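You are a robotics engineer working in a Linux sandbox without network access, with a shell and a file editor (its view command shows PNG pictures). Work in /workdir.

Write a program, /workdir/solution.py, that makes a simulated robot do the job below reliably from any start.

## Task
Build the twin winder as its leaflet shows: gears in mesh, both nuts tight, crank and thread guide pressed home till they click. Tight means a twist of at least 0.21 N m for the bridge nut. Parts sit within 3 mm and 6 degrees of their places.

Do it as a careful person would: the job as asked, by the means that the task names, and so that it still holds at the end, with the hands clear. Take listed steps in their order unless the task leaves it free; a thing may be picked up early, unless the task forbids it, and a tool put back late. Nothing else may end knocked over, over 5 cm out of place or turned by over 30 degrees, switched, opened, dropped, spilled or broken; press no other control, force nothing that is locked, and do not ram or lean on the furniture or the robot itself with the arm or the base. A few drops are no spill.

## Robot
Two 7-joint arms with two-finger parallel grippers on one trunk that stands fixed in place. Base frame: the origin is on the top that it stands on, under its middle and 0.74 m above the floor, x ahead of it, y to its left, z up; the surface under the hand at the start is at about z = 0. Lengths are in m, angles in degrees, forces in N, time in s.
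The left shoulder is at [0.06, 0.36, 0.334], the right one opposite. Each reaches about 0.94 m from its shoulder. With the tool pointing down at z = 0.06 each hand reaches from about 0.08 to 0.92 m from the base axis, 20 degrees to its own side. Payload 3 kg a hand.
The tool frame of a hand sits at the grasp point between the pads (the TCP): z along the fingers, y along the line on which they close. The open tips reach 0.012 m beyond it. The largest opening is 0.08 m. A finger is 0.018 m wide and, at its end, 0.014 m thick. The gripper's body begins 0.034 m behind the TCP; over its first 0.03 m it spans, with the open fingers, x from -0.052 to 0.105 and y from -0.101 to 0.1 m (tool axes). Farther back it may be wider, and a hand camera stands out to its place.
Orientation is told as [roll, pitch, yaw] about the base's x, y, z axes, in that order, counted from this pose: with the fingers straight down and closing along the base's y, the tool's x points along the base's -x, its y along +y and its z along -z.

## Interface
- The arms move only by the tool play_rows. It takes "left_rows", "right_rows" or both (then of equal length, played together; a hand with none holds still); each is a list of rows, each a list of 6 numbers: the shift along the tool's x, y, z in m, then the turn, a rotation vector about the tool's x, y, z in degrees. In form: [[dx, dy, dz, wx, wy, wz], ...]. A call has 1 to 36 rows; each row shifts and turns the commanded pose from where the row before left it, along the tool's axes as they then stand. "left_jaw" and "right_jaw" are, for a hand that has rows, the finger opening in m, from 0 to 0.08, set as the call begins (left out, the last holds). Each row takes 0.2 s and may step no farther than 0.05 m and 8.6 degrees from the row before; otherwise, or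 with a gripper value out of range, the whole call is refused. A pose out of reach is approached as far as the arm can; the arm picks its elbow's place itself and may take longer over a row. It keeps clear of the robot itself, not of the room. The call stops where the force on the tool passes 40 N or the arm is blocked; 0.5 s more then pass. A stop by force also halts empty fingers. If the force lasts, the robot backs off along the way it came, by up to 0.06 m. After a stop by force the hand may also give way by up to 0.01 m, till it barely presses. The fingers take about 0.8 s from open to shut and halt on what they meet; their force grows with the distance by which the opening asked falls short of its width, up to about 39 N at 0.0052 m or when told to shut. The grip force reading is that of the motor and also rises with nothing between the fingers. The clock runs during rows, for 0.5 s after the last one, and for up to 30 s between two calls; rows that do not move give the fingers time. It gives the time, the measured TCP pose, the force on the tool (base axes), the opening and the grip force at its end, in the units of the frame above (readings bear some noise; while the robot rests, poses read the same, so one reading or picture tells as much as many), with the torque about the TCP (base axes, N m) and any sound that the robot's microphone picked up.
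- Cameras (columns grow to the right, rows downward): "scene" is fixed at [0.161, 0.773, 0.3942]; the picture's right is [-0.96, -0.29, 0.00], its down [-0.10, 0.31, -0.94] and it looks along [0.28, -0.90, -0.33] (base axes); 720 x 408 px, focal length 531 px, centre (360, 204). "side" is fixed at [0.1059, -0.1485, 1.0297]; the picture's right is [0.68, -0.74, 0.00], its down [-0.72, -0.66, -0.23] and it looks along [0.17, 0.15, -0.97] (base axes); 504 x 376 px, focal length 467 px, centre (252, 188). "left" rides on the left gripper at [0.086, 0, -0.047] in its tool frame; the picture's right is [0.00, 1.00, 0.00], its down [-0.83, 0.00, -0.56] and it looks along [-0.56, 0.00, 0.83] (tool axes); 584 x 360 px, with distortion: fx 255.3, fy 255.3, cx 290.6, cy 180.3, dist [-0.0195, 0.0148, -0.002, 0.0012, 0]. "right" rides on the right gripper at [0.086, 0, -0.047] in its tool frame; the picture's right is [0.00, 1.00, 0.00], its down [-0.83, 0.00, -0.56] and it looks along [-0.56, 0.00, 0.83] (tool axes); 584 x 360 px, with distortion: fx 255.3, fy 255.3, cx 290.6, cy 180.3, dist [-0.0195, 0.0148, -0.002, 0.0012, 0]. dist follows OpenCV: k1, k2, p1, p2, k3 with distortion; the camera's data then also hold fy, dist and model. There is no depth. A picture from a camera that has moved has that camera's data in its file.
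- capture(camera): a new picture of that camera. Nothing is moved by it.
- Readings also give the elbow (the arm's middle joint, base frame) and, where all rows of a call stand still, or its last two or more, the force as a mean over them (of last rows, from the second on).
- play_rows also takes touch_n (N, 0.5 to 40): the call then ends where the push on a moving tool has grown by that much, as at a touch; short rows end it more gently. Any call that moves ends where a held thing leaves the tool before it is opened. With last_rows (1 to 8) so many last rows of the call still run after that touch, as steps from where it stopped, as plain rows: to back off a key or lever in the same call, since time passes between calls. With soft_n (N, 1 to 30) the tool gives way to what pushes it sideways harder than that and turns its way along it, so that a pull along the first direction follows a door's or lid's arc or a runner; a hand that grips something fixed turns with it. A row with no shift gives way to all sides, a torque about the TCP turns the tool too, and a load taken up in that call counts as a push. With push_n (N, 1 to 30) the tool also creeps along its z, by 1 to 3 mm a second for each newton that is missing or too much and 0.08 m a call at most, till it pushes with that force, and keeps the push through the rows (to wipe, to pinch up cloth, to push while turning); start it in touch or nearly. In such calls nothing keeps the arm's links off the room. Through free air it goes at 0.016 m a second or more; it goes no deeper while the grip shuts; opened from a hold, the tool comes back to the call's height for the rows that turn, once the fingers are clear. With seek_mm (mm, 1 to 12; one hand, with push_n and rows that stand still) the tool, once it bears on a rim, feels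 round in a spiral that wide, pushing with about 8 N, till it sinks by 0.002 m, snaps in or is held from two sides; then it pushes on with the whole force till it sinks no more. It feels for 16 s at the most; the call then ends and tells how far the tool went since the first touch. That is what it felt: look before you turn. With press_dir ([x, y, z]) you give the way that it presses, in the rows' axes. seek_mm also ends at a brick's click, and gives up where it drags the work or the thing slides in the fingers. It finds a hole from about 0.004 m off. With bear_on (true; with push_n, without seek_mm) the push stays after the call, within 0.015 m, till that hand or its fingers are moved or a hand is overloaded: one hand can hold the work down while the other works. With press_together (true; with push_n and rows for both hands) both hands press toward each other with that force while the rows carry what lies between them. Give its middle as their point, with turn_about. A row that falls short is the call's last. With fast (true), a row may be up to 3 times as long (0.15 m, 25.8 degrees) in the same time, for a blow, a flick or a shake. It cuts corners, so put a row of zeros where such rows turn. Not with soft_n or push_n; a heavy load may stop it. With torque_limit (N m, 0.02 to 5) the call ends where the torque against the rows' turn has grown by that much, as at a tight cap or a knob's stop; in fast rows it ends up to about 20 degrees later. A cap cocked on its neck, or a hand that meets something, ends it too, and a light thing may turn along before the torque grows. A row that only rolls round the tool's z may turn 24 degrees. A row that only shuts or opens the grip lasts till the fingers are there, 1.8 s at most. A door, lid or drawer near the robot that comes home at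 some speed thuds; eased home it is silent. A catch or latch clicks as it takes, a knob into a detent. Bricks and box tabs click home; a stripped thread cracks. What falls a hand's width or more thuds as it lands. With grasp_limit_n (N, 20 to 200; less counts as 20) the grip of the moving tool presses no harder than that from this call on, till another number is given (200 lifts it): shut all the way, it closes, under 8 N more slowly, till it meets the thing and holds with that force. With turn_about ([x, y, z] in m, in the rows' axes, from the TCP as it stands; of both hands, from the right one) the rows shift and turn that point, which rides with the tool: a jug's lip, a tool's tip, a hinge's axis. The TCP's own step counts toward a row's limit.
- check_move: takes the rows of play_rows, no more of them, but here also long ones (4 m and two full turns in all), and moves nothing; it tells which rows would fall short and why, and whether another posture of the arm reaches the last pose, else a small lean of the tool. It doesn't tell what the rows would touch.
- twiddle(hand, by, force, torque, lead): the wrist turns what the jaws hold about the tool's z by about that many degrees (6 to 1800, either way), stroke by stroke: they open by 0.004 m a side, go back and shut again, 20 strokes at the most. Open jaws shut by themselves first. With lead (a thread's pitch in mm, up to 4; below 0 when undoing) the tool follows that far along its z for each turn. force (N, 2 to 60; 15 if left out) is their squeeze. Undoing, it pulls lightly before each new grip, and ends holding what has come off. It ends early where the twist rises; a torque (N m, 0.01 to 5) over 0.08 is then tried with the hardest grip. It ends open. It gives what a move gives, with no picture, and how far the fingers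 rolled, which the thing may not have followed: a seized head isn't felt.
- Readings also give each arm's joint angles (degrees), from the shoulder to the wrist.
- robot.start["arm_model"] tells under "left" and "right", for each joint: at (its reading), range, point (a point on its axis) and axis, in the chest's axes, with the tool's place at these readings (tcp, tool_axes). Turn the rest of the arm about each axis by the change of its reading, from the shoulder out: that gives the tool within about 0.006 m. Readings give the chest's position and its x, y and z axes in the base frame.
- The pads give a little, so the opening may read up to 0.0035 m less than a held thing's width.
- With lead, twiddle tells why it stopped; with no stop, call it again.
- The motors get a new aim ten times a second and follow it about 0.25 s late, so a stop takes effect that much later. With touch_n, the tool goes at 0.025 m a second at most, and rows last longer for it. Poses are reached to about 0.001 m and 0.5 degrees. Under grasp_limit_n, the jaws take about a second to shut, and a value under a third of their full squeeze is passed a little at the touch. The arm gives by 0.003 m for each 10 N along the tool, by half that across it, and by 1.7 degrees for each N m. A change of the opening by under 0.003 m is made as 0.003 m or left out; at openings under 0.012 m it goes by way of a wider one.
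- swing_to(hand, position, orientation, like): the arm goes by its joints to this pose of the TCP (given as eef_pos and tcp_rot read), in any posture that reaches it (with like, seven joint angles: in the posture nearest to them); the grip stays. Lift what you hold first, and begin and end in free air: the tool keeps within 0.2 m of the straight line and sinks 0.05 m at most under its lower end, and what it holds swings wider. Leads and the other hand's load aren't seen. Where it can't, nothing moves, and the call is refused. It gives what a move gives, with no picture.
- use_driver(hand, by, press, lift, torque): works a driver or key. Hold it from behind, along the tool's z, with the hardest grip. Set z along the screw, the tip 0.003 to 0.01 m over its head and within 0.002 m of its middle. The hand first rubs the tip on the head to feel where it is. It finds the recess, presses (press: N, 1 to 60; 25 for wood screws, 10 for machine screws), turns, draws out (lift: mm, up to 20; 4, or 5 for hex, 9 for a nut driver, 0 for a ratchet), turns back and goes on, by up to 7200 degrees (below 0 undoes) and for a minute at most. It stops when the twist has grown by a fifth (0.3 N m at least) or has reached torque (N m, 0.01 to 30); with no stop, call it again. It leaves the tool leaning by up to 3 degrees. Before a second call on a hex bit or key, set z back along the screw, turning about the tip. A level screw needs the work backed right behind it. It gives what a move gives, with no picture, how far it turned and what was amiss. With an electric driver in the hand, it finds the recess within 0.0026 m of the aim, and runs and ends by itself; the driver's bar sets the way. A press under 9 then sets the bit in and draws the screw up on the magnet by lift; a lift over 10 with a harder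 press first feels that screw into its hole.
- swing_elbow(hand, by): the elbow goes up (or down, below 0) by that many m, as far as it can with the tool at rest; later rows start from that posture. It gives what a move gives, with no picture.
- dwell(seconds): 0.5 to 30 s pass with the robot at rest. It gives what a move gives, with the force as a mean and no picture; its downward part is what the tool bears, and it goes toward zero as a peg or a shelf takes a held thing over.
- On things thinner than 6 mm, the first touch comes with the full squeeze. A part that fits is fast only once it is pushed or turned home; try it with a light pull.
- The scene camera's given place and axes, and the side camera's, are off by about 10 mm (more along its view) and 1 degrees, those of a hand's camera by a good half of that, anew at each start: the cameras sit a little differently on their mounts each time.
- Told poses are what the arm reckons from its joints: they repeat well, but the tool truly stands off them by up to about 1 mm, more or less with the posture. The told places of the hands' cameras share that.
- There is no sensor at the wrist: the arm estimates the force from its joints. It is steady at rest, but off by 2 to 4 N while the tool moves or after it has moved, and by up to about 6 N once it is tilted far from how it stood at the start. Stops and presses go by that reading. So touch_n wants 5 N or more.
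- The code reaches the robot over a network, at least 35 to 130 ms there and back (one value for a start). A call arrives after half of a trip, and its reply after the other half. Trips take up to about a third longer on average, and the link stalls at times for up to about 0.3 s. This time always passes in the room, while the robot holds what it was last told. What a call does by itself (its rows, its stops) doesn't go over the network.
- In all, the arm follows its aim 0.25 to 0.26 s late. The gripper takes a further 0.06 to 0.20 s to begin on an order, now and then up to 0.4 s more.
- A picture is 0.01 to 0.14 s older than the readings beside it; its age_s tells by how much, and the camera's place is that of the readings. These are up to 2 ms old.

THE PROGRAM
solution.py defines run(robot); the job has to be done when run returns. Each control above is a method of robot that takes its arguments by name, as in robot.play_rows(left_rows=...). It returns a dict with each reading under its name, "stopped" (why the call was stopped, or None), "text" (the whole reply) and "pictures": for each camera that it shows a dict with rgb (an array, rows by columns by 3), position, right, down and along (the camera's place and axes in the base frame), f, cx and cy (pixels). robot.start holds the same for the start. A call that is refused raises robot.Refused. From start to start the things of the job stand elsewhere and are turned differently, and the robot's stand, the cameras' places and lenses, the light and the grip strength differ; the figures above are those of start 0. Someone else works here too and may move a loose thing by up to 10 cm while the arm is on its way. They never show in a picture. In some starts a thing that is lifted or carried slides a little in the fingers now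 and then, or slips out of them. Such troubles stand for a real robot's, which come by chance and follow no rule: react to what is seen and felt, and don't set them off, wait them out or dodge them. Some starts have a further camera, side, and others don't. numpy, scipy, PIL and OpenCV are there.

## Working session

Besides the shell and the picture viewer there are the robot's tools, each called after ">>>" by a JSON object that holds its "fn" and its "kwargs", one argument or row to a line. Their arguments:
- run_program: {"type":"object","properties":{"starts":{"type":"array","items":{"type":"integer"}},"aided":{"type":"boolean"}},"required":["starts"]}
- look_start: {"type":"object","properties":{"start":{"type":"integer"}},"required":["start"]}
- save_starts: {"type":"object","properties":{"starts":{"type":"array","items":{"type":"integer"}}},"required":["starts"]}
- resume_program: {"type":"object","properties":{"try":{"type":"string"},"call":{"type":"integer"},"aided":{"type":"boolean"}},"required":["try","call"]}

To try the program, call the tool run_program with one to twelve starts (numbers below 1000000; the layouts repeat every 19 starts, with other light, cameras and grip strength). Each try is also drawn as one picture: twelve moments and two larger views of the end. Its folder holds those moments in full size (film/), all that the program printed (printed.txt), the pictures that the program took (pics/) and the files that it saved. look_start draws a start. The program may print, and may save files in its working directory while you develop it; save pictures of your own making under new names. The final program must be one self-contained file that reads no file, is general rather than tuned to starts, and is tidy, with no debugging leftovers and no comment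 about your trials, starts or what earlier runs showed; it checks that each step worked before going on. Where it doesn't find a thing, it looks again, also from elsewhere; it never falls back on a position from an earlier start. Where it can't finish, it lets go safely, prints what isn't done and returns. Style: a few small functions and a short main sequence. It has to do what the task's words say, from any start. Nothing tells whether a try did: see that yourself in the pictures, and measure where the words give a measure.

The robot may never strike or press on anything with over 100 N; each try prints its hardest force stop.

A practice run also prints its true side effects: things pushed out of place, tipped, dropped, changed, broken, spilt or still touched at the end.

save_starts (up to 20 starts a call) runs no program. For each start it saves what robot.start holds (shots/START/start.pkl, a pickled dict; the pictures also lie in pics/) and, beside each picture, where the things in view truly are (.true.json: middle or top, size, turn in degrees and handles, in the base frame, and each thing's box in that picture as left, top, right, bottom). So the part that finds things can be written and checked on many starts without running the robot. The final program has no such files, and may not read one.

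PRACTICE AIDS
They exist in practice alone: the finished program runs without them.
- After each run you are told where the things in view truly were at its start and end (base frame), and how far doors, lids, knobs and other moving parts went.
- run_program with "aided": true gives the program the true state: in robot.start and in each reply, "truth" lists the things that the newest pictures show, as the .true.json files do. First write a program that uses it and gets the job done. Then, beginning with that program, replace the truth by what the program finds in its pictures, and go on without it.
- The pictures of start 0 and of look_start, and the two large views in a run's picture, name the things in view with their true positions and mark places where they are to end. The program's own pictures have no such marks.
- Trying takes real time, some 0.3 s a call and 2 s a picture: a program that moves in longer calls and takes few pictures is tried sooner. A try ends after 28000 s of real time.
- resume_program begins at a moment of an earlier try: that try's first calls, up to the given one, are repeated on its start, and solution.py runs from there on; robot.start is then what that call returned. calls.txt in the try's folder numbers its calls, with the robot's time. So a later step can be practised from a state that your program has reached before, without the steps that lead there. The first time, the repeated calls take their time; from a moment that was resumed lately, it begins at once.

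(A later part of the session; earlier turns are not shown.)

>>> {"fn": "run_program", "kwargs": {
  "starts": [130,94,113,81,91,24]
}}

```text
start 130: the program ran to its end; ended at 1399 s after 563 calls; force stops 0; side effects: none; picture: runs/061_start130/film.png
truly, at the start (base frame, m): brass bush middle [0.205, 0.062, 0.018], turned 127.0 degrees; brass bush middle [0.328, 0.096, 0.018], turned -95.0 degrees; brass bush middle [0.438, 0.104, 0.018], turned 124.0 degrees; brass bush middle [0.37, 0.094, 0.018], turned 167.0 degrees; big gear middle [0.144, 0.233, 0.049], turned 134.0 degrees; spindle gear middle [0.198, -0.066, 0.042], turned 54.0 degrees; idler gear middle [0.107, 0.023, 0.025], turned -171.0 degrees; spindle gear middle [0.423, 0.182, 0.042], turned -116.0 degrees; bridge bar middle [0.415, -0.07, 0.023], turned -90.0 degrees; spacer tube middle [0.142, -0.246, 0.025], turned 20.0 degrees; red thread bobbin middle [0.245, -0.3, 0.016], turned -90.0 degrees; red thread reel middle [0.282, -0.427, 0.033], turned 58.0 degrees; spacer tube middle [0.286, -0.227, 0.025], turned 138.0 degrees; green thread bobbin middle [0.192, -0.194, 0.016], turned -118.0 degrees; green thread reel middle [0.222, -0.462, 0.015], turned 2.0 degrees; bridge nut middle [0.334, -0.234, 0.016], turned -143.0 degrees
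truly, at the end (base frame, m): brass bush middle [0.268, -0.018, 0.024], turned 142.0 degrees; brass bush middle [0.267, -0.12, 0.024], turned 3.0 degrees; brass bush middle [0.268, -0.09, 0.024], turned 114.0 degrees; brass bush middle [0.268, -0.06, 0.024], turned 168.0 degrees; big gear middle [0.267, -0.019, 0.059], turned -132.0 degrees; spindle gear middle [0.267, -0.12, 0.052], turned -1.0 degrees; idler gear middle [0.268, -0.09, 0.044], turned -161.0 degrees; spindle gear middle [0.268, -0.06, 0.052], turned 92.0 degrees; bridge bar middle [0.267, -0.07, 0.061], turned -90.0 degrees; spacer tube middle [0.268, 0.03, 0.041], turned -10.0 degrees; red thread bobbin middle [0.268, -0.06, 0.074], turned 14.0 degrees; red thread reel middle [0.328, -0.06, 0.049], turned -77.0 degrees; spacer tube middle [0.268, -0.169, 0.041], turned 154.0 degrees; green thread bobbin middle [0.267, -0.12, 0.074], turned -44.0 degrees; green thread reel middle [0.327, -0.12, 0.049], turned 121.0 degrees; bridge nut middle [0.268, 0.031, 0.072], turned 128.0 degrees
The winder is built.

start 94: the program ran to its end; ended at 1426 s after 580 calls; force stops 1, the hardest at 40 N; side effects: none; picture: runs/061_start94/film.png
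truly, at the start (base frame, m): brass bush middle [0.385, 0.216, 0.018], turned 93.0 degrees; brass bush middle [0.29, 0.045, 0.018], turned -90.0 degrees; brass bush middle [0.484, 0.069, 0.018], turned -115.0 degrees; brass bush middle [0.306, 0.088, 0.018], turned 178.0 degrees; big gear middle [0.176, 0.116, 0.04], turned 65.0 degrees; spindle gear middle [0.294, 0.16, 0.042], turned 179.0 degrees; idler gear middle [0.144, -0.096, 0.025], turned 69.0 degrees; spindle gear middle [0.48, 0.174, 0.042], turned 86.0 degrees; bridge bar middle [0.465, -0.12, 0.023], turned -90.0 degrees; spacer tube middle [0.229, -0.244, 0.025], turned -156.0 degrees; red thread bobbin middle [0.295, -0.35, 0.016], turned -90.0 degrees; red thread reel middle [0.305, -0.527, 0.015], turned 10.0 degrees; spacer tube middle [0.308, -0.27, 0.025], turned 49.0 degrees; green thread bobbin middle [0.24, -0.129, 0.016], turned -144.0 degrees; green thread reel middle [0.32, -0.415, 0.033], turned -90.0 degrees; bridge nut middle [0.36, -0.285, 0.016], turned -90.0 degrees
truly, at the end (base frame, m): brass bush middle [0.317, -0.17, 0.024], turned 86.0 degrees; brass bush middle [0.318, -0.11, 0.024], turned -44.0 degrees; brass bush middle [0.318, -0.067, 0.024], turned -141.0 degrees; brass bush middle [0.318, -0.139, 0.024], turned -136.0 degrees; big gear middle [0.318, -0.069, 0.059], turned 110.0 degrees; spindle gear middle [0.318, -0.17, 0.052], turned 150.0 degrees; idler gear middle [0.318, -0.14, 0.044], turned 81.0 degrees; spindle gear middle [0.317, -0.11, 0.052], turned 118.0 degrees; bridge bar middle [0.318, -0.12, 0.061], turned -90.0 degrees; spacer tube middle [0.317, -0.019, 0.041], turned -66.0 degrees; red thread bobbin middle [0.317, -0.11, 0.074], turned -120.0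 degrees; red thread reel middle [0.378, -0.11, 0.049], turned 50.0 degrees; spacer tube middle [0.317, -0.219, 0.041], turned 65.0 degrees; green thread bobbin middle [0.318, -0.171, 0.074], turned -172.0 degrees; green thread reel middle [0.378, -0.17, 0.049], turned 136.0 degrees; bridge nut middle [0.317, -0.02, 0.072], turned -125.0 degrees
Setback: the bush is not where it was.
Setback: the guide is not where it was.
The winder is built.

start 113: the program ran to its end; ended at 1722 s after 717 calls; force stops 0; side effects: none; picture: runs/061_start113/film.png
truly, at the start (base frame, m): brass bush middle [0.385, 0.216, 0.018], turned 92.0 degrees; brass bush middle [0.29, 0.045, 0.018], turned -90.0 degrees; brass bush middle [0.484, 0.069, 0.018], turned -115.0 degrees; brass bush middle [0.306, 0.088, 0.018], turned 178.0 degrees; big gear middle [0.176, 0.116, 0.04], turned 65.0 degrees; spindle gear middle [0.294, 0.16, 0.042], turned 179.0 degrees; idler gear middle [0.144, -0.096, 0.025], turned 69.0 degrees; spindle gear middle [0.48, 0.174, 0.042], turned 86.0 degrees; bridge bar middle [0.465, -0.12, 0.023], turned -90.0 degrees; spacer tube middle [0.229, -0.244, 0.025], turned -156.0 degrees; red thread bobbin middle [0.295, -0.35, 0.016], turned -90.0 degrees; red thread reel middle [0.304, -0.527, 0.015], turned 10.0 degrees; spacer tube middle [0.308, -0.27, 0.025], turned 49.0 degrees; green thread bobbin middle [0.24, -0.129, 0.016], turned -144.0 degrees; green thread reel middle [0.32, -0.415, 0.033], turned -90.0 degrees; bridge nut middle [0.36, -0.285, 0.016], turned -90.0 degrees
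truly, at the end (base frame, m): big gear middle [0.317, -0.068, 0.059], turned 109.0 degrees; spindle gear middle [0.317, -0.169, 0.052], turned 154.0 degrees; idler gear middle [0.316, -0.139, 0.044], turned 176.0 degrees; spindle gear middle [0.317, -0.109, 0.052], turned 119.0 degrees; bridge bar middle [0.317, -0.119, 0.061], turned -90.0 degrees; spacer tube middle [0.317, -0.02, 0.041], turned -65.0 degrees; red thread bobbin middle [0.317, -0.109, 0.074], turned -96.0 degrees; red thread reel middle [0.377, -0.11, 0.049], turned -140.0 degrees; green thread bobbin middle [0.317, -0.169, 0.074], turned -173.0 degrees; green thread reel middle [0.376, -0.17, 0.049], turned 136.0 degrees; bridge nut middle [0.317, -0.019, 0.072], turned -40.0 degrees; bridge nut middle [0.317, -0.219, 0.072], turned 131.0 degrees; crank middle [0.317, -0.082, 0.103], turned -90.0 degrees; thread guide middle [0.377, -0.044, 0.042], turned -56.0 degrees; green shorts middle [0.373, 0.423, 0.029], its own corners (two of the hem, then the upper outer ends) [[0.326, 0.432, 0.001], [0.331, 0.32, 0.001], [0.446, 0.301, 0.005], [0.471, 0.439, 0.003]], the middle of its top edge [0.397, 0.342, 0.001], 19% lying open
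Setback: the bush has slipped.
Setback: the bush has slipped.
Setback: the nut has slipped.
Setback: the fingers did not get round the guide.
Setback: the guide has slipped.
Setback: the red bobbin has slipped.
The winder is built.

start 81: the program ran to its end; ended at 1601 s after 651 calls; force stops 0; side effects: none; picture: runs/061_start81/film.png
truly, at the start (base frame, m): brass bush middle [0.348, 0.17, 0.018], turned -98.0 degrees; brass bush middle [0.329, 0.058, 0.018], turned -80.0 degrees; brass bush middle [0.287, 0.074, 0.018], turned 170.0 degrees; brass bush middle [0.248, 0.101, 0.018], turned -12.0 degrees; big gear middle [0.18, -0.101, 0.049], turned 5.0 degrees; spindle gear middle [0.202, 0.176, 0.042], turned 155.0 degrees; idler gear middle [0.097, -0.093, 0.025], turned 25.0 degrees; spindle gear middle [0.448, 0.159, 0.042], turned -77.0 degrees; bridge bar middle [0.415, -0.12, 0.023], turned -90.0 degrees; spacer tube middle [0.164, -0.452, 0.025], turned -6.0 degrees; red thread bobbin middle [0.245, -0.35, 0.016], turned -90.0 degrees; red thread reel middle [0.213, -0.42, 0.033], turned 151.0 degrees; spacer tube middle [0.335, -0.332, 0.025], turned -106.0 degrees; green thread bobbin middle [0.055, -0.221, 0.007], turned 27.0 degrees; green thread reel middle [0.268, -0.516, 0.015], turned 172.0 degrees; bridge nut middle [0.256, -0.3, 0.016], turned 130.0 degrees
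truly, at the end (base frame, m): brass bush middle [0.268, -0.068, 0.024], turned -96.0 degrees; brass bush middle [0.268, -0.14, 0.024], turned -100.0 degrees; brass bush middle [0.268, -0.17, 0.024], turned 139.0 degrees; brass bush middle [0.268, -0.11, 0.024], turned -1.0 degrees; big gear middle [0.268, -0.069, 0.059], turned 37.0 degrees; spindle gear middle [0.268, -0.17, 0.052], turned 150.0 degrees; idler gear middle [0.268, -0.139, 0.044], turned -160.0 degrees; spindle gear middle [0.268, -0.109, 0.052], turned -122.0 degrees; bridge bar middle [0.268, -0.12, 0.061], turned -90.0 degrees; spacer tube middle [0.268, -0.219, 0.041], turned 40.0 degrees; red thread bobbin middle [0.268, -0.11, 0.074], turned 30.0 degrees; red thread reel middle [0.328, -0.11, 0.049], turned 76.0 degrees; spacer tube middle [0.267, -0.019, 0.041], turned -151.0 degrees; green thread bobbin middle [0.268, -0.17, 0.074], turned -124.0 degrees; green thread reel middle [0.327, -0.169, 0.049], turned -88.0 degrees; bridge nut middle [0.267, -0.019, 0.072], turned -146.0 degrees
Setback: the guide does not go in.
Setback: the crank is not where it was.
The winder is built.

start 91: the program ran to its end; ended at 1386 s after 553 calls; force stops 0; side effects: none; picture: runs/061_start91/film.png
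truly, at the start (base frame, m): brass bush middle [0.239, 0.062, 0.018], turned 30.0 degrees; brass bush middle [0.451, 0.147, 0.018], turned 179.0 degrees; brass bush middle [0.28, 0.191, 0.018], turned -79.0 degrees; brass bush middle [0.491, 0.14, 0.018], turned 125.0 degrees; big gear middle [0.263, 0.286, 0.046], turned -80.0 degrees; spindle gear middle [0.246, 0.011, 0.042], turned -132.0 degrees; idler gear middle [0.178, 0.109, 0.025], turned 164.0 degrees; spindle gear middle [0.479, 0.231, 0.042], turned -70.0 degrees; bridge bar middle [0.465, -0.02, 0.023], turned -90.0 degrees; spacer tube middle [0.204, -0.145, 0.025], turned 103.0 degrees; red thread bobbin middle [0.295, -0.25, 0.016], turned -90.0 degrees; red thread reel middle [0.251, -0.4, 0.024], turned 102.0 degrees; spacer tube middle [0.295, -0.185, 0.025], turned -90.0 degrees; green thread bobbin middle [0.149, -0.2, 0.007], turned 155.0 degrees; green thread reel middle [0.283, -0.427, 0.015], turned 3.0 degrees; bridge nut middle [0.348, -0.219, 0.016], turned -85.0 degrees
truly, at the end (base frame, m): brass bush middle [0.317, 0.032, 0.024], turned -45.0 degrees; brass bush middle [0.318, -0.04, 0.024], turned -119.0 degrees; brass bush middle [0.318, -0.069, 0.024], turned -48.0 degrees; brass bush middle [0.318, -0.009, 0.024], turned -99.0 degrees; big gear middle [0.318, 0.031, 0.059], turned 60.0 degrees; spindle gear middle [0.318, -0.069, 0.052], turned -30.0 degrees; idler gear middle [0.318, -0.039, 0.044], turned -141.0 degrees; spindle gear middle [0.318, -0.01, 0.052], turned 1.0 degrees; bridge bar middle [0.318, -0.02, 0.061], turned -90.0 degrees; spacer tube middle [0.318, 0.081, 0.041], turned 102.0 degrees; red thread bobbin middle [0.318, -0.009, 0.074], turned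 -77.0 degrees; red thread reel middle [0.376, -0.009, 0.049], turned 32.0 degrees; spacer tube middle [0.317, -0.12, 0.041], turned -75.0 degrees; green thread bobbin middle [0.318, -0.069, 0.074], turned -126.0 degrees; green thread reel middle [0.377, -0.07, 0.049], turned 150.0 degrees; bridge nut middle [0.317, 0.081, 0.072], turned -151.0 degrees
Setback: the bush is not where it was.
Setback: the nut has slipped.
The winder is built.

start 24: the program ran to its end; ended at 1504 s after 608 calls; force stops 0; side effects: none; picture: runs/061_start24/film.png
truly, at the start (base frame, m): brass bush middle [0.348, 0.17, 0.018], turned -98.0 degrees; brass bush middle [0.329, 0.058, 0.018], turned -80.0 degrees; brass bush middle [0.287, 0.074, 0.018], turned 170.0 degrees; brass bush middle [0.248, 0.101, 0.018], turned -12.0 degrees; big gear middle [0.18, -0.101, 0.049], turned 5.0 degrees; spindle gear middle [0.202, 0.176, 0.042], turned 155.0 degrees; idler gear middle [0.097, -0.093, 0.025], turned 25.0 degrees; spindle gear middle [0.448, 0.159, 0.042], turned -77.0 degrees; bridge bar middle [0.415, -0.12, 0.023], turned -90.0 degrees; spacer tube middle [0.164, -0.452, 0.025], turned -6.0 degrees; red thread bobbin middle [0.245, -0.35, 0.016], turned -90.0 degrees; red thread reel middle [0.213, -0.42, 0.033], turned 151.0 degrees; spacer tube middle [0.335, -0.332, 0.025], turned -106.0 degrees; green thread bobbin middle [0.055, -0.221, 0.007], turned 27.0 degrees; green thread reel middle [0.268, -0.516, 0.015], turned 172.0 degrees; bridge nut middle [0.256, -0.3, 0.016], turned 130.0 degrees
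truly, at the end (base frame, m): brass bush middle [0.267, -0.14, 0.024], turned -113.0 degrees; brass bush middle [0.267, -0.17, 0.024], turned -65.0 degrees; brass bush middle [0.268, -0.067, 0.024], turned -175.0 degrees; brass bush middle [0.267, -0.11, 0.024], turned 10.0 degrees; big gear middle [0.267, -0.068, 0.059], turned 36.0 degrees; spindle gear middle [0.267, -0.17, 0.052], turned 150.0 degrees; idler gear middle [0.267, -0.139, 0.044], turned -159.0 degrees; spindle gear middle [0.267, -0.109, 0.052], turned -61.0 degrees; bridge bar middle [0.267, -0.119, 0.061], turned -90.0 degrees; spacer tube middle [0.268, -0.02, 0.041], turned 114.0 degrees; red thread bobbin middle [0.268, -0.109, 0.074], turned 30.0 degrees; red thread reel middle [0.327, -0.109, 0.049], turned 61.0 degrees; spacer tube middle [0.267, -0.219, 0.041], turned 149.0 degrees; green thread bobbin middle [0.267, -0.17, 0.074], turned 39.0 degrees; green thread reel middle [0.328, -0.17, 0.049], turned -90.0 degrees; bridge nut middle [0.267, -0.019, 0.072], turned 115.0 degrees
Setback: the bush is not where it was.
Setback: the spindle gear is not home.
Setback: the crank is not where it was.
The winder is built.
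```

```bash
cd /workdir && cmp solution.py runs/061_start130/solution.py && echo same && cp solution.py sol_061.py && cp -rT src src_061; ls runs | tail -12; ls runs | grep -E "start(14[0-9]|15[0-9])$"
```

```text
same
054_start134
054_start135
054_start136
054_start137
054_start138
054_start139
061_start113
061_start130
061_start24
061_start81
061_start91
061_start94
053_start146
```

View /workdir/runs/061_start130/film.png

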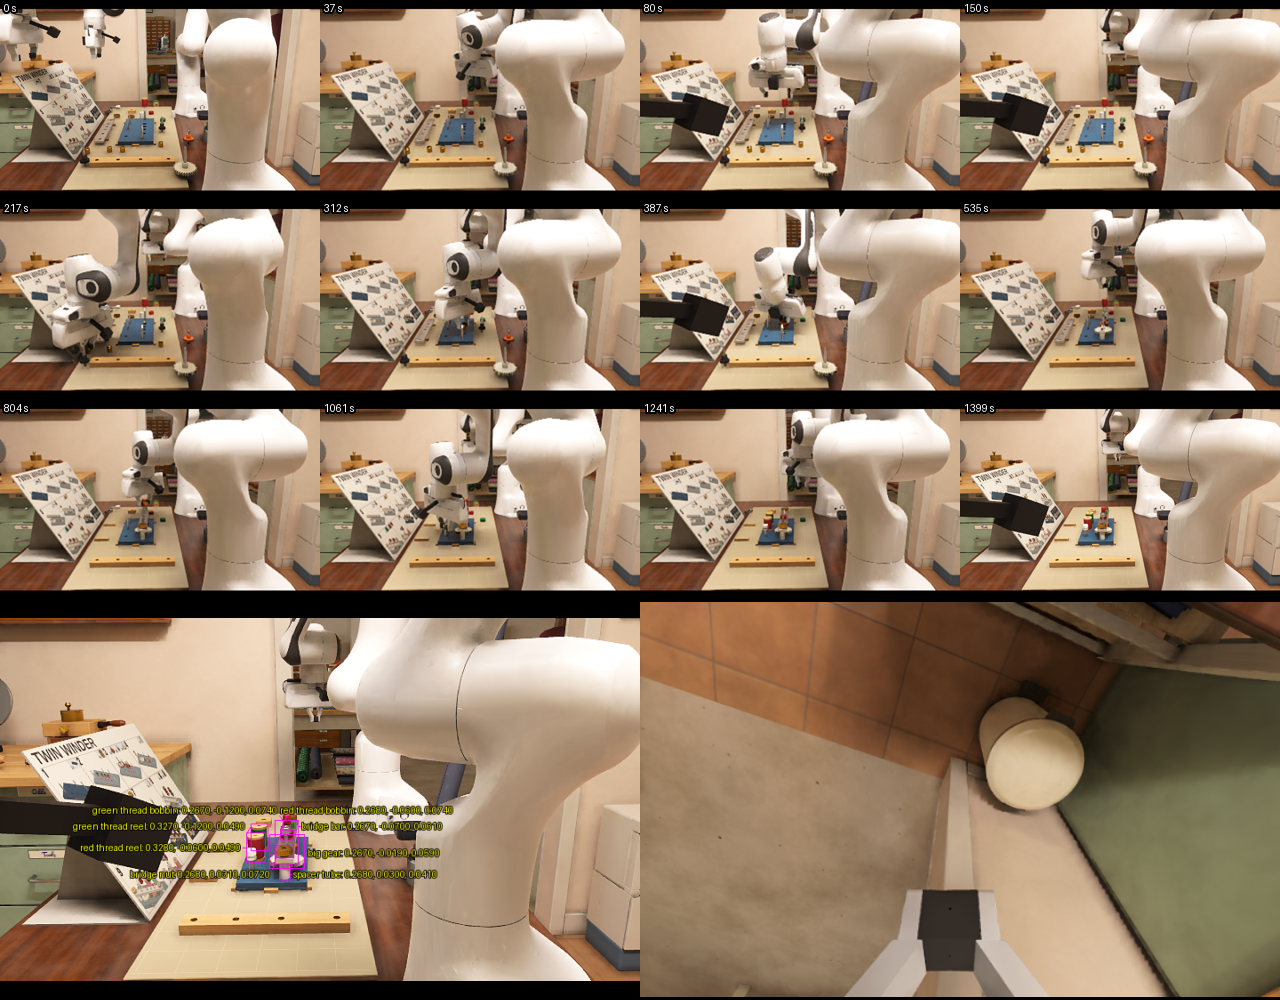

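>>> {"fn": "run_program", "kwargs": {
  "starts": [140,141,142,143,144,145,147,148,149,150,151,152]
}}

```text
start 140: the program ran to its end; ended at 1600 s after 649 calls; force stops 0; side effects: none; picture: runs/062_start140/film.png
truly, at the start (base frame, m): brass bush middle [0.197, 0.108, 0.018], turned 95.0 degrees; brass bush middle [0.29, 0.195, 0.018], turned -90.0 degrees; brass bush middle [0.424, 0.122, 0.018], turned 170.0 degrees; brass bush middle [0.398, 0.247, 0.018], turned 91.0 degrees; big gear middle [0.144, 0.228, 0.04], turned -2.0 degrees; spindle gear middle [0.227, 0.323, 0.042], turned 161.0 degrees; idler gear middle [0.392, 0.329, 0.034], turned 80.0 degrees; spindle gear middle [0.45, 0.35, 0.042], turned -154.0 degrees; bridge bar middle [0.465, 0.03, 0.023], turned -90.0 degrees; spacer tube middle [0.166, -0.241, 0.009], turned 87.0 degrees; red thread bobbin middle [0.295, -0.2, 0.016], turned -90.0 degrees; red thread reel middle [0.271, -0.311, 0.033], turned 71.0 degrees; spacer tube middle [0.28, -0.162, 0.025], turned -80.0 degrees; green thread bobbin middle [0.124, -0.088, 0.007], turned -85.0 degrees; green thread reel middle [0.32, -0.265, 0.033], turned -90.0 degrees; bridge nut middle [0.36, -0.135, 0.016], turned -90.0 degrees
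truly, at the end (base frame, m): brass bush middle [0.318, -0.02, 0.024], turned 100.0 degrees; brass bush middle [0.317, 0.082, 0.024], turned -178.0 degrees; brass bush middle [0.317, 0.04, 0.024], turned 66.0 degrees; brass bush middle [0.318, 0.01, 0.024], turned 62.0 degrees; big gear middle [0.318, 0.082, 0.059], turned 96.0 degrees; spindle gear middle [0.318, -0.02, 0.052], turned -149.0 degrees; idler gear middle [0.318, 0.01, 0.044], turned 139.0 degrees; spindle gear middle [0.317, 0.04, 0.052], turned -179.0 degrees; bridge bar middle [0.318, 0.031, 0.061], turned -90.0 degrees; spacer tube middle [0.317, -0.07, 0.041], turned 45.0 degrees; red thread bobbin middle [0.317, 0.04, 0.074], turned 10.0 degrees; red thread reel middle [0.377, 0.04, 0.049], turned 171.0 degrees; spacer tube middle [0.317, 0.13, 0.041], turned -80.0 degrees; green thread bobbin middle [0.318, -0.02, 0.074], turned 33.0 degrees; green thread reel middle [0.377, -0.021, 0.049], turned -164.0 degrees; bridge nut middle [0.317, 0.13, 0.072], turned -147.0 degrees
Setback: the red reel has slipped.
Setback: the red bobbin is not where it was.
Setback: the crank is not where it was.
The winder is built.

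start 141: the program ran to its end; ended at 1342 s after 507 calls; force stops 0; side effects: none; picture: runs/062_start141/film.png
truly, at the start (base frame, m): brass bush middle [0.381, 0.3, 0.018], turned 66.0 degrees; brass bush middle [0.351, 0.131, 0.018], turned -86.0 degrees; brass bush middle [0.428, 0.164, 0.018], turned -124.0 degrees; brass bush middle [0.344, 0.164, 0.018], turned 50.0 degrees; big gear middle [0.184, 0.244, 0.04], turned -80.0 degrees; spindle gear middle [0.304, 0.316, 0.042], turned -29.0 degrees; idler gear middle [0.176, 0.004, 0.025], turned 127.0 degrees; spindle gear middle [0.472, 0.245, 0.042], turned -25.0 degrees; bridge bar middle [0.465, -0.02, 0.023], turned -90.0 degrees; spacer tube middle [0.093, -0.118, 0.016], turned 143.0 degrees; red thread bobbin middle [0.295, -0.25, 0.016], turned -90.0 degrees; red thread reel middle [0.275, -0.31, 0.033], turned -114.0 degrees; spacer tube middle [0.275, -0.192, 0.025], turned 154.0 degrees; green thread bobbin middle [0.123, -0.07, 0.007], turned 99.0 degrees; green thread reel middle [0.269, -0.377, 0.033], turned -108.0 degrees; bridge nut middle [0.36, -0.185, 0.016], turned -90.0 degrees
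truly, at the end (base frame, m): brass bush middle [0.318, 0.032, 0.024], turned 12.0 degrees; brass bush middle [0.318, -0.07, 0.024], turned -5.0 degrees; brass bush middle [0.318, -0.04, 0.024], turned 28.0 degrees; brass bush middle [0.318, -0.01, 0.024], turned 126.0 degrees; big gear middle [0.317, 0.03, 0.059], turned -163.0 degrees; spindle gear middle [0.318, -0.01, 0.052], turned 51.0 degrees; idler gear middle [0.317, -0.04, 0.044], turned -178.0 degrees; spindle gear middle [0.318, -0.07, 0.052], turned -90.0 degrees; bridge bar middle [0.318, -0.021, 0.061], turned -90.0 degrees; spacer tube middle [0.317, 0.081, 0.041], turned 157.0 degrees; red thread bobbin middle [0.318, -0.01, 0.074], turned -179.0 degrees; red thread reel middle [0.377, -0.011, 0.049], turned 157.0 degrees; spacer tube middle [0.317, -0.12, 0.041], turned -131.0 degrees; green thread bobbin middle [0.318, -0.07, 0.074], turned -158.0 degrees; green thread reel middle [0.378, -0.07, 0.049], turned -2.0 degrees; bridge nut middle [0.317, 0.08, 0.072], turned -168.0 degrees
Setback: the bush is not where it was.
The winder is built.

start 142: the program ran to its end; ended at 1503 s after 598 calls; force stops 0; side effects: none; picture: runs/062_start142/film.png
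truly, at the start (base frame, m): brass bush middle [0.085, 0.133, 0.009], turned -119.0 degrees; brass bush middle [0.386, 0.155, 0.018], turned 95.0 degrees; brass bush middle [0.328, 0.182, 0.018], turned -116.0 degrees; brass bush middle [0.448, 0.172, 0.018], turned -84.0 degrees; big gear middle [0.144, 0.125, 0.04], turned -1.0 degrees; spindle gear middle [0.42, 0.306, 0.042], turned 60.0 degrees; idler gear middle [0.326, 0.291, 0.034], turned -176.0 degrees; spindle gear middle [0.489, 0.235, 0.042], turned 173.0 degrees; bridge bar middle [0.465, -0.02, 0.023], turned -90.0 degrees; spacer tube middle [0.162, -0.163, 0.016], turned -129.0 degrees; red thread bobbin middle [0.295, -0.25, 0.016], turned -90.0 degrees; red thread reel middle [0.296, -0.367, 0.033], turned 36.0 degrees; spacer tube middle [0.319, -0.193, 0.025], turned 147.0 degrees; green thread bobbin middle [0.192, -0.28, 0.016], turned -155.0 degrees; green thread reel middle [0.32, -0.315, 0.033], turned -90.0 degrees; bridge nut middle [0.377, -0.187, 0.016], turned 4.0 degrees
truly, at the end (base frame, m): brass bush middle [0.318, 0.033, 0.024], turned -85.0 degrees; brass bush middle [0.318, -0.069, 0.024], turned 157.0 degrees; brass bush middle [0.317, -0.009, 0.024], turned -57.0 degrees; brass bush middle [0.318, -0.039, 0.024], turned 11.0 degrees; big gear middle [0.318, 0.032, 0.059], turned 95.0 degrees; spindle gear middle [0.317, -0.009, 0.052], turned 150.0 degrees; idler gear middle [0.318, -0.039, 0.044], turned -80.0 degrees; spindle gear middle [0.318, -0.068, 0.052], turned -60.0 degrees; bridge bar middle [0.318, -0.019, 0.061], turned -90.0 degrees; spacer tube middle [0.317, 0.081, 0.041], turned 178.0 degrees; red thread bobbin middle [0.317, -0.009, 0.074], turned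 -168.0 degrees; red thread reel middle [0.377, -0.01, 0.049], turned 5.0 degrees; spacer tube middle [0.317, -0.119, 0.041], turned 148.0 degrees; green thread bobbin middle [0.317, -0.068, 0.074], turned 117.0 degrees; green thread reel middle [0.377, -0.069, 0.049], turned -120.0 degrees; bridge nut middle [0.317, 0.081, 0.072], turned 20.0 degrees
Setback: the nut has slipped.
Setback: the green reel is not where it was.
Setback: the green reel has slipped.
Setback: there is no room for the fingers at the crank.
Setback: the fingers did not get round the crank.
The winder is built.

start 143: the program ran to its end; ended at 1456 s after 553 calls; force stops 0; side effects: none; picture: runs/062_start143/film.png
truly, at the start (base frame, m): brass bush middle [0.153, 0.236, 0.009], turned 2.0 degrees; brass bush middle [0.34, 0.159, 0.018], turned 60.0 degrees; brass bush middle [0.487, 0.173, 0.018], turned -147.0 degrees; brass bush middle [0.425, 0.084, 0.018], turned 77.0 degrees; big gear middle [0.3, 0.29, 0.046], turned 53.0 degrees; spindle gear middle [0.178, 0.285, 0.033], turned 94.0 degrees; idler gear middle [0.152, 0.127, 0.025], turned -81.0 degrees; spindle gear middle [0.441, 0.278, 0.042], turned 151.0 degrees; bridge bar middle [0.465, -0.02, 0.023], turned -90.0 degrees; spacer tube middle [0.216, -0.066, 0.025], turned 129.0 degrees; red thread bobbin middle [0.295, -0.25, 0.016], turned -90.0 degrees; red thread reel middle [0.312, -0.402, 0.024], turned 174.0 degrees; spacer tube middle [0.277, -0.199, 0.025], turned -123.0 degrees; green thread bobbin middle [0.159, -0.251, 0.007], turned 21.0 degrees; green thread reel middle [0.333, -0.323, 0.033], turned 14.0 degrees; bridge nut middle [0.379, -0.234, 0.016], turned -105.0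 degrees
truly, at the end (base frame, m): brass bush middle [0.317, -0.069, 0.024], turned 120.0 degrees; brass bush middle [0.318, -0.01, 0.024], turned 30.0 degrees; brass bush middle [0.317, -0.04, 0.024], turned -103.0 degrees; brass bush middle [0.317, 0.033, 0.024], turned 119.0 degrees; big gear middle [0.317, 0.031, 0.059], turned 156.0 degrees; spindle gear middle [0.317, -0.01, 0.052], turned -178.0 degrees; idler gear middle [0.318, -0.04, 0.044], turned -41.0 degrees; spindle gear middle [0.317, -0.069, 0.052], turned -61.0 degrees; bridge bar middle [0.318, -0.02, 0.061], turned -90.0 degrees; spacer tube middle [0.318, 0.081, 0.041], turned -155.0 degrees; red thread bobbin middle [0.317, -0.01, 0.074], turned -151.0 degrees; red thread reel middle [0.377, -0.009, 0.049], turned 55.0 degrees; spacer tube middle [0.318, -0.12, 0.041], turned -109.0 degrees; green thread bobbin middle [0.317, -0.069, 0.074], turned -84.0 degrees; green thread reel middle [0.378, -0.07, 0.049], turned -16.0 degrees; bridge nut middle [0.318, -0.12, 0.072], turned -109.0 degrees
Setback: the big gear is not where it was.
Setback: the big gear is not where it was.
The winder is built.

start 144: the program ran to its end; ended at 1703 s after 672 calls; force stops 0; side effects: none; picture: runs/062_start144/film.png
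truly, at the start (base frame, m): brass bush middle [0.124, 0.221, 0.008], turned 90.0 degrees; brass bush middle [0.296, 0.098, 0.018], turned -127.0 degrees; brass bush middle [0.373, 0.057, 0.018], turned 120.0 degrees; brass bush middle [0.341, 0.134, 0.018], turned -126.0 degrees; big gear middle [0.121, 0.128, 0.04], turned 57.0 degrees; spindle gear middle [0.376, 0.232, 0.042], turned 132.0 degrees; idler gear middle [0.24, 0.227, 0.03], turned -132.0 degrees; spindle gear middle [0.427, 0.165, 0.042], turned -50.0 degrees; bridge bar middle [0.415, -0.07, 0.023], turned -90.0 degrees; spacer tube middle [0.084, -0.158, 0.016], turned 110.0 degrees; red thread bobbin middle [0.245, -0.3, 0.016], turned -90.0 degrees; red thread reel middle [0.271, -0.47, 0.015], turned 175.0 degrees; spacer tube middle [0.222, -0.249, 0.025], turned -67.0 degrees; green thread bobbin middle [0.042, -0.12, 0.007], turned -165.0 degrees; green thread reel middle [0.215, -0.388, 0.033], turned -10.0 degrees; bridge nut middle [0.303, -0.277, 0.016], turned 2.0 degrees
truly, at the end (base frame, m): brass bush middle [0.267, -0.017, 0.024], turned -166.0 degrees; brass bush middle [0.268, -0.12, 0.024], turned 53.0 degrees; brass bush middle [0.267, -0.059, 0.024], turned 153.0 degrees; brass bush middle [0.268, -0.089, 0.024], turned -139.0 degrees; big gear middle [0.268, -0.018, 0.059], turned -48.0 degrees; spindle gear middle [0.267, -0.059, 0.052], turned -59.0 degrees; idler gear middle [0.268, -0.089, 0.044], turned 0.0 degrees; spindle gear middle [0.267, -0.119, 0.052], turned -91.0 degrees; bridge bar middle [0.267, -0.069, 0.061], turned -90.0 degrees; spacer tube middle [0.267, 0.031, 0.041], turned 81.0 degrees; red thread bobbin middle [0.267, -0.06, 0.074], turned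 14.0 degrees; red thread reel middle [0.327, -0.06, 0.049], turned -150.0 degrees; spacer tube middle [0.268, -0.169, 0.041], turned 23.0 degrees; green thread bobbin middle [0.267, -0.119, 0.074], turned -74.0 degrees; green thread reel middle [0.328, -0.12, 0.049], turned 100.0 degrees; bridge nut middle [0.267, 0.031, 0.072], turned -164.0 degrees
The winder is built.

start 145: the program ran to its end; ended at 1288 s after 510 calls; force stops 0; side effects: none; picture: runs/062_start145/film.png
truly, at the start (base frame, m): brass bush middle [0.229, 0.293, 0.018], turned 7.0 degrees; brass bush middle [0.296, 0.189, 0.018], turned -73.0 degrees; brass bush middle [0.424, 0.185, 0.018], turned -113.0 degrees; brass bush middle [0.477, 0.187, 0.018], turned -151.0 degrees; big gear middle [0.292, 0.279, 0.049], turned 16.0 degrees; spindle gear middle [0.387, 0.313, 0.042], turned -75.0 degrees; idler gear middle [0.195, 0.14, 0.034], turned -39.0 degrees; spindle gear middle [0.442, 0.308, 0.042], turned 118.0 degrees; bridge bar middle [0.465, -0.02, 0.023], turned -90.0 degrees; spacer tube middle [0.176, -0.246, 0.016], turned 178.0 degrees; red thread bobbin middle [0.295, -0.25, 0.016], turned -90.0 degrees; red thread reel middle [0.29, -0.423, 0.015], turned -176.0 degrees; spacer tube middle [0.345, -0.228, 0.025], turned 117.0 degrees; green thread bobbin middle [0.138, -0.138, 0.007], turned 0.0 degrees; green thread reel middle [0.289, -0.332, 0.033], turned -53.0 degrees; bridge nut middle [0.36, -0.185, 0.016], turned -90.0 degrees
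truly, at the end (base frame, m): brass bush middle [0.317, 0.032, 0.024], turned -73.0 degrees; brass bush middle [0.317, -0.07, 0.024], turned -119.0 degrees; brass bush middle [0.318, -0.039, 0.024], turned -159.0 degrees; brass bush middle [0.317, -0.01, 0.024], turned 145.0 degrees; big gear middle [0.317, 0.031, 0.059], turned -132.0 degrees; spindle gear middle [0.318, -0.07, 0.052], turned 30.0 degrees; idler gear middle [0.317, -0.04, 0.044], turned -78.0 degrees; spindle gear middle [0.317, -0.01, 0.052], turned 180.0 degrees; bridge bar middle [0.318, -0.02, 0.061], turned -90.0 degrees; spacer tube middle [0.318, 0.08, 0.041], turned 74.0 degrees; red thread bobbin middle [0.317, -0.01, 0.074], turned -135.0 degrees; red thread reel middle [0.377, -0.01, 0.049], turned 56.0 degrees; spacer tube middle [0.317, -0.12, 0.041], turned 163.0 degrees; green thread bobbin middle [0.318, -0.07, 0.074], turned -148.0 degrees; green thread reel middle [0.377, -0.071, 0.049], turned 68.0 degrees; bridge nut middle [0.317, 0.08, 0.072], turned -156.0 degrees
The winder is built.

start 147: the program ran to its end; ended at 569 s after 278 calls; force stops 0; side effects: none; picture: runs/062_start147/film.png
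truly, at the start (base frame, m): brass bush middle [0.234, 0.04, 0.018], turned 3.0 degrees; brass bush middle [0.426, 0.12, 0.018], turned 157.0 degrees; brass bush middle [0.424, -0.012, 0.018], turned -104.0 degrees; brass bush middle [0.39, 0.145, 0.018], turned -90.0 degrees; big gear middle [0.236, 0.305, 0.049], turned 91.0 degrees; spindle gear middle [0.178, 0.105, 0.033], turned 52.0 degrees; idler gear middle [0.143, 0.179, 0.015], turned -162.0 degrees; spindle gear middle [0.477, 0.214, 0.042], turned 139.0 degrees; bridge bar middle [0.465, -0.02, 0.023], turned -90.0 degrees; spacer tube middle [0.192, -0.213, 0.025], turned 140.0 degrees; red thread bobbin middle [0.295, -0.25, 0.016], turned -90.0 degrees; red thread reel middle [0.278, -0.371, 0.033], turned -127.0 degrees; spacer tube middle [0.295, -0.185, 0.025], turned -90.0 degrees; green thread bobbin middle [0.245, -0.074, 0.016], turned 136.0 degrees; green thread reel middle [0.32, -0.315, 0.033], turned -90.0 degrees; bridge nut middle [0.36, -0.185, 0.016], turned -90.0 degrees
truly, at the end (base frame, m): brass bush middle [0.234, 0.04, 0.018], turned 3.0 degrees; brass bush middle [0.232, -0.305, 0.018], turned 96.0 degrees; brass bush middle [0.431, 0.048, 0.017], turned 44.0 degrees; brass bush middle [0.318, -0.07, 0.024], turned -2.0 degrees; big gear middle [0.236, 0.305, 0.049], turned 91.0 degrees; spindle gear middle [0.178, 0.105, 0.033], turned 52.0 degrees; idler gear middle [0.143, 0.179, 0.015], turned -162.0 degrees; spindle gear middle [0.477, 0.214, 0.042], turned 139.0 degrees; bridge bar middle [0.465, -0.02, 0.023], turned -90.0 degrees; spacer tube middle [0.192, -0.213, 0.025], turned 140.0 degrees; red thread bobbin middle [0.295, -0.25, 0.016], turned -90.0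 degrees; red thread reel middle [0.278, -0.371, 0.033], turned -126.0 degrees; spacer tube middle [0.295, -0.185, 0.025], turned -90.0 degrees; green thread bobbin middle [0.245, -0.074, 0.016], turned 136.0 degrees; green thread reel middle [0.32, -0.315, 0.033], turned -90.0 degrees; bridge nut middle [0.36, -0.185, 0.016], turned -90.0 degrees
Setback: the bush has slipped.
Setback: the fingers did not get round the bush.
Setback: the fingers did not get round the bush.
Setback: the fingers did not get round the bush.
Setback: no hand gets round the bush.
Setback: no hand gets round the bush.
Setback: no hand gets round the bush.
Setback: no hand gets round the bush.
Setback: no hand gets round the bush.
Setback: no hand gets round the bush.
Setback: the fingers did not get round the bush.
Stopped: the bush could not be fitted. Not done: bush, bush, bush, spindle gear, idler gear, spindle gear, big gear, spacer, spacer, bar, nut, nut, guide, red reel, green reel, red bobbin, green bobbin, crank

start 148: the program ran to its end; ended at 1651 s after 695 calls; force stops 1, the hardest at 40 N; side effects: none; picture: runs/062_start148/film.png
truly, at the start (base frame, m): brass bush middle [0.239, 0.062, 0.018], turned 30.0 degrees; brass bush middle [0.451, 0.147, 0.018], turned 179.0 degrees; brass bush middle [0.28, 0.191, 0.018], turned -79.0 degrees; brass bush middle [0.491, 0.14, 0.018], turned 125.0 degrees; big gear middle [0.263, 0.286, 0.046], turned -80.0 degrees; spindle gear middle [0.246, 0.011, 0.042], turned -132.0 degrees; idler gear middle [0.178, 0.109, 0.025], turned 164.0 degrees; spindle gear middle [0.479, 0.231, 0.042], turned -70.0 degrees; bridge bar middle [0.465, -0.02, 0.023], turned -90.0 degrees; spacer tube middle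 [0.204, -0.145, 0.025], turned 103.0 degrees; red thread bobbin middle [0.295, -0.25, 0.016], turned -90.0 degrees; red thread reel middle [0.251, -0.4, 0.024], turned 102.0 degrees; spacer tube middle [0.295, -0.185, 0.025], turned -90.0 degrees; green thread bobbin middle [0.149, -0.2, 0.007], turned 155.0 degrees; green thread reel middle [0.283, -0.427, 0.015], turned 3.0 degrees; bridge nut middle [0.348, -0.219, 0.016], turned -85.0 degrees
truly, at the end (base frame, m): brass bush middle [0.318, 0.033, 0.024], turned 123.0 degrees; brass bush middle [0.318, -0.009, 0.024], turned -100.0 degrees; brass bush middle [0.318, -0.069, 0.024], turned -34.0 degrees; brass bush middle [0.318, -0.039, 0.024], turned -72.0 degrees; big gear middle [0.318, 0.031, 0.059], turned 72.0 degrees; spindle gear middle [0.318, -0.069, 0.052], turned -32.0 degrees; idler gear middle [0.318, -0.039, 0.044], turned -140.0 degrees; spindle gear middle [0.318, -0.009, 0.052], turned -60.0 degrees; bridge bar middle [0.317, -0.02, 0.061], turned -90.0 degrees; red thread bobbin middle [0.318, -0.009, 0.074], turned -30.0 degrees; red thread reel middle [0.377, -0.01, 0.049], turned 30.0 degrees; spacer tube middle [0.317, 0.081, 0.041], turned -75.0 degrees; green thread bobbin middle [0.318, -0.069, 0.074], turned 116.0 degrees; green thread reel middle [0.377, -0.07, 0.049], turned 65.0 degrees; bridge nut middle [0.317, 0.081, 0.072], turned -47.0 degrees; bridge nut middle [0.318, -0.119, 0.072], turned 72.0 degrees
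Setback: the fingers did not close on the bush.
Setback: the bush has slipped.
Setback: the big gear is not where it was.
Setback: the nut has slipped.
Setback: the green bobbin has slipped.
The winder is built.

start 149: the program ran to its end; ended at 1398 s after 578 calls; force stops 0; side effects: none; picture: runs/062_start149/film.png
truly, at the start (base frame, m): brass bush middle [0.205, 0.062, 0.018], turned 127.0 degrees; brass bush middle [0.328, 0.096, 0.018], turned -95.0 degrees; brass bush middle [0.438, 0.104, 0.018], turned 124.0 degrees; brass bush middle [0.37, 0.094, 0.018], turned 167.0 degrees; big gear middle [0.144, 0.233, 0.049], turned 134.0 degrees; spindle gear middle [0.198, -0.066, 0.042], turned 54.0 degrees; idler gear middle [0.107, 0.023, 0.025], turned -171.0 degrees; spindle gear middle [0.423, 0.182, 0.042], turned -116.0 degrees; bridge bar middle [0.415, -0.07, 0.023], turned -90.0 degrees; spacer tube middle [0.142, -0.246, 0.025], turned 20.0 degrees; red thread bobbin middle [0.245, -0.3, 0.016], turned -90.0 degrees; red thread reel middle [0.282, -0.427, 0.033], turned 58.0 degrees; spacer tube middle [0.286, -0.227, 0.025], turned 138.0 degrees; green thread bobbin middle [0.192, -0.194, 0.016], turned -118.0 degrees; green thread reel middle [0.222, -0.462, 0.015], turned 2.0 degrees; bridge nut middle [0.334, -0.234, 0.016], turned -143.0 degrees
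truly, at the end (base frame, m): brass bush middle [0.267, -0.089, 0.024], turned 125.0 degrees; brass bush middle [0.267, -0.058, 0.024], turned -139.0 degrees; brass bush middle [0.267, -0.017, 0.024], turned 86.0 degrees; brass bush middle [0.267, -0.119, 0.024], turned -94.0 degrees; big gear middle [0.268, -0.017, 0.059], turned -132.0 degrees; spindle gear middle [0.267, -0.119, 0.052], turned 3.0 degrees; idler gear middle [0.267, -0.088, 0.044], turned 136.0 degrees; spindle gear middle [0.268, -0.058, 0.052], turned -179.0 degrees; bridge bar middle [0.268, -0.069, 0.061], turned -90.0 degrees; spacer tube middle [0.283, 0.033, 0.041], turned -11.0 degrees; red thread bobbin middle [0.268, -0.058, 0.074], turned 44.0 degrees; red thread reel middle [0.327, -0.06, 0.049], turned -91.0 degrees; spacer tube middle [0.267, -0.169, 0.041], turned 139.0 degrees; green thread bobbin middle [0.267, -0.119, 0.074], turned -39.0 degrees; green thread reel middle [0.327, -0.119, 0.049], turned -69.0 degrees; bridge nut middle [0.267, 0.031, 0.072], turned 150.0 degrees
The winder is built.

start 150: the program ran to its end; ended at 1518 s after 607 calls; force stops 0; side effects: none; picture: runs/062_start150/film.png
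truly, at the start (base frame, m): brass bush middle [0.256, 0.32, 0.018], turned 167.0 degrees; brass bush middle [0.305, 0.224, 0.018], turned -94.0 degrees; brass bush middle [0.396, 0.211, 0.018], turned -108.0 degrees; brass bush middle [0.36, -0.132, 0.018], turned 179.0 degrees; big gear middle [0.315, 0.343, 0.049], turned -87.0 degrees; spindle gear middle [0.103, 0.18, 0.033], turned 52.0 degrees; idler gear middle [0.167, 0.048, 0.034], turned 2.0 degrees; spindle gear middle [0.455, 0.284, 0.033], turned -5.0 degrees; bridge bar middle [0.415, 0.03, 0.023], turned -90.0 degrees; spacer tube middle [0.131, -0.135, 0.016], turned 165.0 degrees; red thread bobbin middle [0.245, -0.2, 0.016], turned -90.0 degrees; red thread reel middle [0.2, -0.265, 0.033], turned -90.0 degrees; spacer tube middle [0.33, -0.186, 0.025], turned 173.0 degrees; green thread bobbin middle [0.088, -0.224, 0.007], turned -42.0 degrees; green thread reel middle [0.204, -0.372, 0.015], turned 7.0 degrees; bridge nut middle [0.241, -0.144, 0.016], turned -98.0 degrees
truly, at the end (base frame, m): brass bush middle [0.268, 0.01, 0.024], turned -116.0 degrees; brass bush middle [0.267, -0.02, 0.024], turned -7.0 degrees; brass bush middle [0.268, 0.082, 0.024], turned -27.0 degrees; brass bush middle [0.268, 0.04, 0.024], turned 169.0 degrees; big gear middle [0.268, 0.08, 0.059], turned -11.0 degrees; spindle gear middle [0.268, -0.021, 0.052], turned 149.0 degrees; idler gear middle [0.268, 0.01, 0.044], turned -20.0 degrees; spindle gear middle [0.268, 0.04, 0.052], turned -60.0 degrees; bridge bar middle [0.268, 0.029, 0.061], turned -90.0 degrees; spacer tube middle [0.268, -0.07, 0.041], turned 15.0 degrees; red thread bobbin middle [0.268, 0.04, 0.074], turned 88.0 degrees;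 red thread reel middle [0.328, 0.041, 0.049], turned -180.0 degrees; spacer tube middle [0.268, 0.13, 0.041], turned -173.0 degrees; green thread bobbin middle [0.267, -0.021, 0.074], turned -176.0 degrees; green thread reel middle [0.328, -0.019, 0.049], turned 7.0 degrees; bridge nut middle [0.268, -0.07, 0.072], turned -17.0 degrees
Setback: there is no room for the fingers at the green reel.
The winder is built.

start 151: the program ran to its end; ended at 1530 s after 630 calls; force stops 0; side effects: none; picture: runs/062_start151/film.png
truly, at the start (base frame, m): brass bush middle [0.385, 0.216, 0.018], turned 92.0 degrees; brass bush middle [0.29, 0.045, 0.018], turned -90.0 degrees; brass bush middle [0.484, 0.069, 0.018], turned -115.0 degrees; brass bush middle [0.306, 0.088, 0.018], turned 178.0 degrees; big gear middle [0.176, 0.116, 0.04], turned 65.0 degrees; spindle gear middle [0.294, 0.16, 0.042], turned 179.0 degrees; idler gear middle [0.144, -0.096, 0.025], turned 69.0 degrees; spindle gear middle [0.48, 0.174, 0.042], turned 86.0 degrees; bridge bar middle [0.465, -0.12, 0.023], turned -90.0 degrees; spacer tube middle [0.229, -0.244, 0.025], turned -156.0 degrees; red thread bobbin middle [0.295, -0.35, 0.016], turned -90.0 degrees; red thread reel middle [0.304, -0.527, 0.015], turned 10.0 degrees; spacer tube middle [0.308, -0.27, 0.025], turned 49.0 degrees; green thread bobbin middle [0.24, -0.129, 0.016], turned -144.0 degrees; green thread reel middle [0.32, -0.415, 0.033], turned -90.0 degrees; bridge nut middle [0.36, -0.285, 0.016], turned -90.0 degrees
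truly, at the end (base frame, m): brass bush middle [0.318, -0.17, 0.024], turned -146.0 degrees; brass bush middle [0.317, -0.11, 0.024], turned 14.0 degrees; brass bush middle [0.318, -0.14, 0.024], turned -132.0 degrees; brass bush middle [0.318, -0.068, 0.024], turned -152.0 degrees; big gear middle [0.317, -0.069, 0.059], turned 109.0 degrees; spindle gear middle [0.318, -0.17, 0.052], turned 153.0 degrees; idler gear middle [0.318, -0.14, 0.044], turned 80.0 degrees; spindle gear middle [0.317, -0.11, 0.052], turned 59.0 degrees; bridge bar middle [0.317, -0.12, 0.061], turned -90.0 degrees; spacer tube middle [0.317, -0.22, 0.041], turned -51.0 degrees; red thread bobbin middle [0.317, -0.11, 0.074], turned -138.0 degrees; red thread reel middle [0.378, -0.11, 0.049], turned -105.0 degrees; spacer tube middle [0.317, -0.019, 0.041], turned 148.0 degrees; green thread bobbin middle [0.318, -0.17, 0.074], turned -172.0 degrees; green thread reel middle [0.378, -0.17, 0.049], turned 119.0 degrees; bridge nut middle [0.317, -0.02, 0.072], turned -104.0 degrees
Setback: the bush has slipped.
The winder is built.

start 152: the program ran to its end; ended at 1802 s after 789 calls; force stops 0; side effects: none; picture: runs/062_start152/film.png
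truly, at the start (base frame, m): brass bush middle [0.237, 0.097, 0.018], turned -170.0 degrees; brass bush middle [0.356, 0.144, 0.018], turned -28.0 degrees; brass bush middle [0.49, 0.182, 0.018], turned -140.0 degrees; brass bush middle [0.431, 0.164, 0.018], turned 70.0 degrees; big gear middle [0.151, 0.09, 0.04], turned 75.0 degrees; spindle gear middle [0.15, 0.214, 0.01], turned 135.0 degrees; idler gear middle [0.306, 0.302, 0.034], turned 12.0 degrees; spindle gear middle [0.505, 0.267, 0.033], turned -168.0 degrees; bridge bar middle [0.465, -0.02, 0.023], turned -90.0 degrees; spacer tube middle [0.239, -0.09, 0.025], turned 31.0 degrees; red thread bobbin middle [0.295, -0.25, 0.016], turned -90.0 degrees; red thread reel middle [0.248, -0.396, 0.024], turned 43.0 degrees; spacer tube middle [0.295, -0.185, 0.025], turned -90.0 degrees; green thread bobbin middle [0.184, -0.314, 0.012], turned 102.0 degrees; green thread reel middle [0.312, -0.412, 0.015], turned -177.0 degrees; bridge nut middle [0.344, -0.208, 0.016], turned 41.0 degrees
truly, at the end (base frame, m): brass bush middle [0.318, -0.039, 0.024], turned -126.0 degrees; brass bush middle [0.317, -0.069, 0.024], turned 66.0 degrees; brass bush middle [0.317, -0.009, 0.024], turned -168.0 degrees; brass bush middle [0.318, 0.032, 0.024], turned 55.0 degrees; big gear middle [0.317, 0.031, 0.059], turned 39.0 degrees; spindle gear middle [0.318, -0.01, 0.052], turned -154.0 degrees; idler gear middle [0.317, -0.039, 0.044], turned 100.0 degrees; spindle gear middle [0.317, -0.07, 0.052], turned 150.0 degrees; bridge bar middle [0.317, -0.02, 0.061], turned -90.0 degrees; spacer tube middle [0.317, 0.081, 0.041], turned 18.0 degrees; red thread bobbin middle [0.318, -0.01, 0.074], turned 44.0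 degrees; red thread reel middle [0.377, -0.01, 0.049], turned -32.0 degrees; spacer tube middle [0.317, -0.119, 0.041], turned -1.0 degrees; green thread bobbin middle [0.317, -0.07, 0.074], turned 131.0 degrees; green thread reel middle [0.377, -0.069, 0.049], turned -97.0 degrees; bridge nut middle [0.317, 0.081, 0.072], turned 111.0 degrees
Setback: the bush has slipped.
Setback: the guide does not go in.
Setback: there is no room for the fingers at the green bobbin.
Setback: the crank has slipped.
The winder is built.
```

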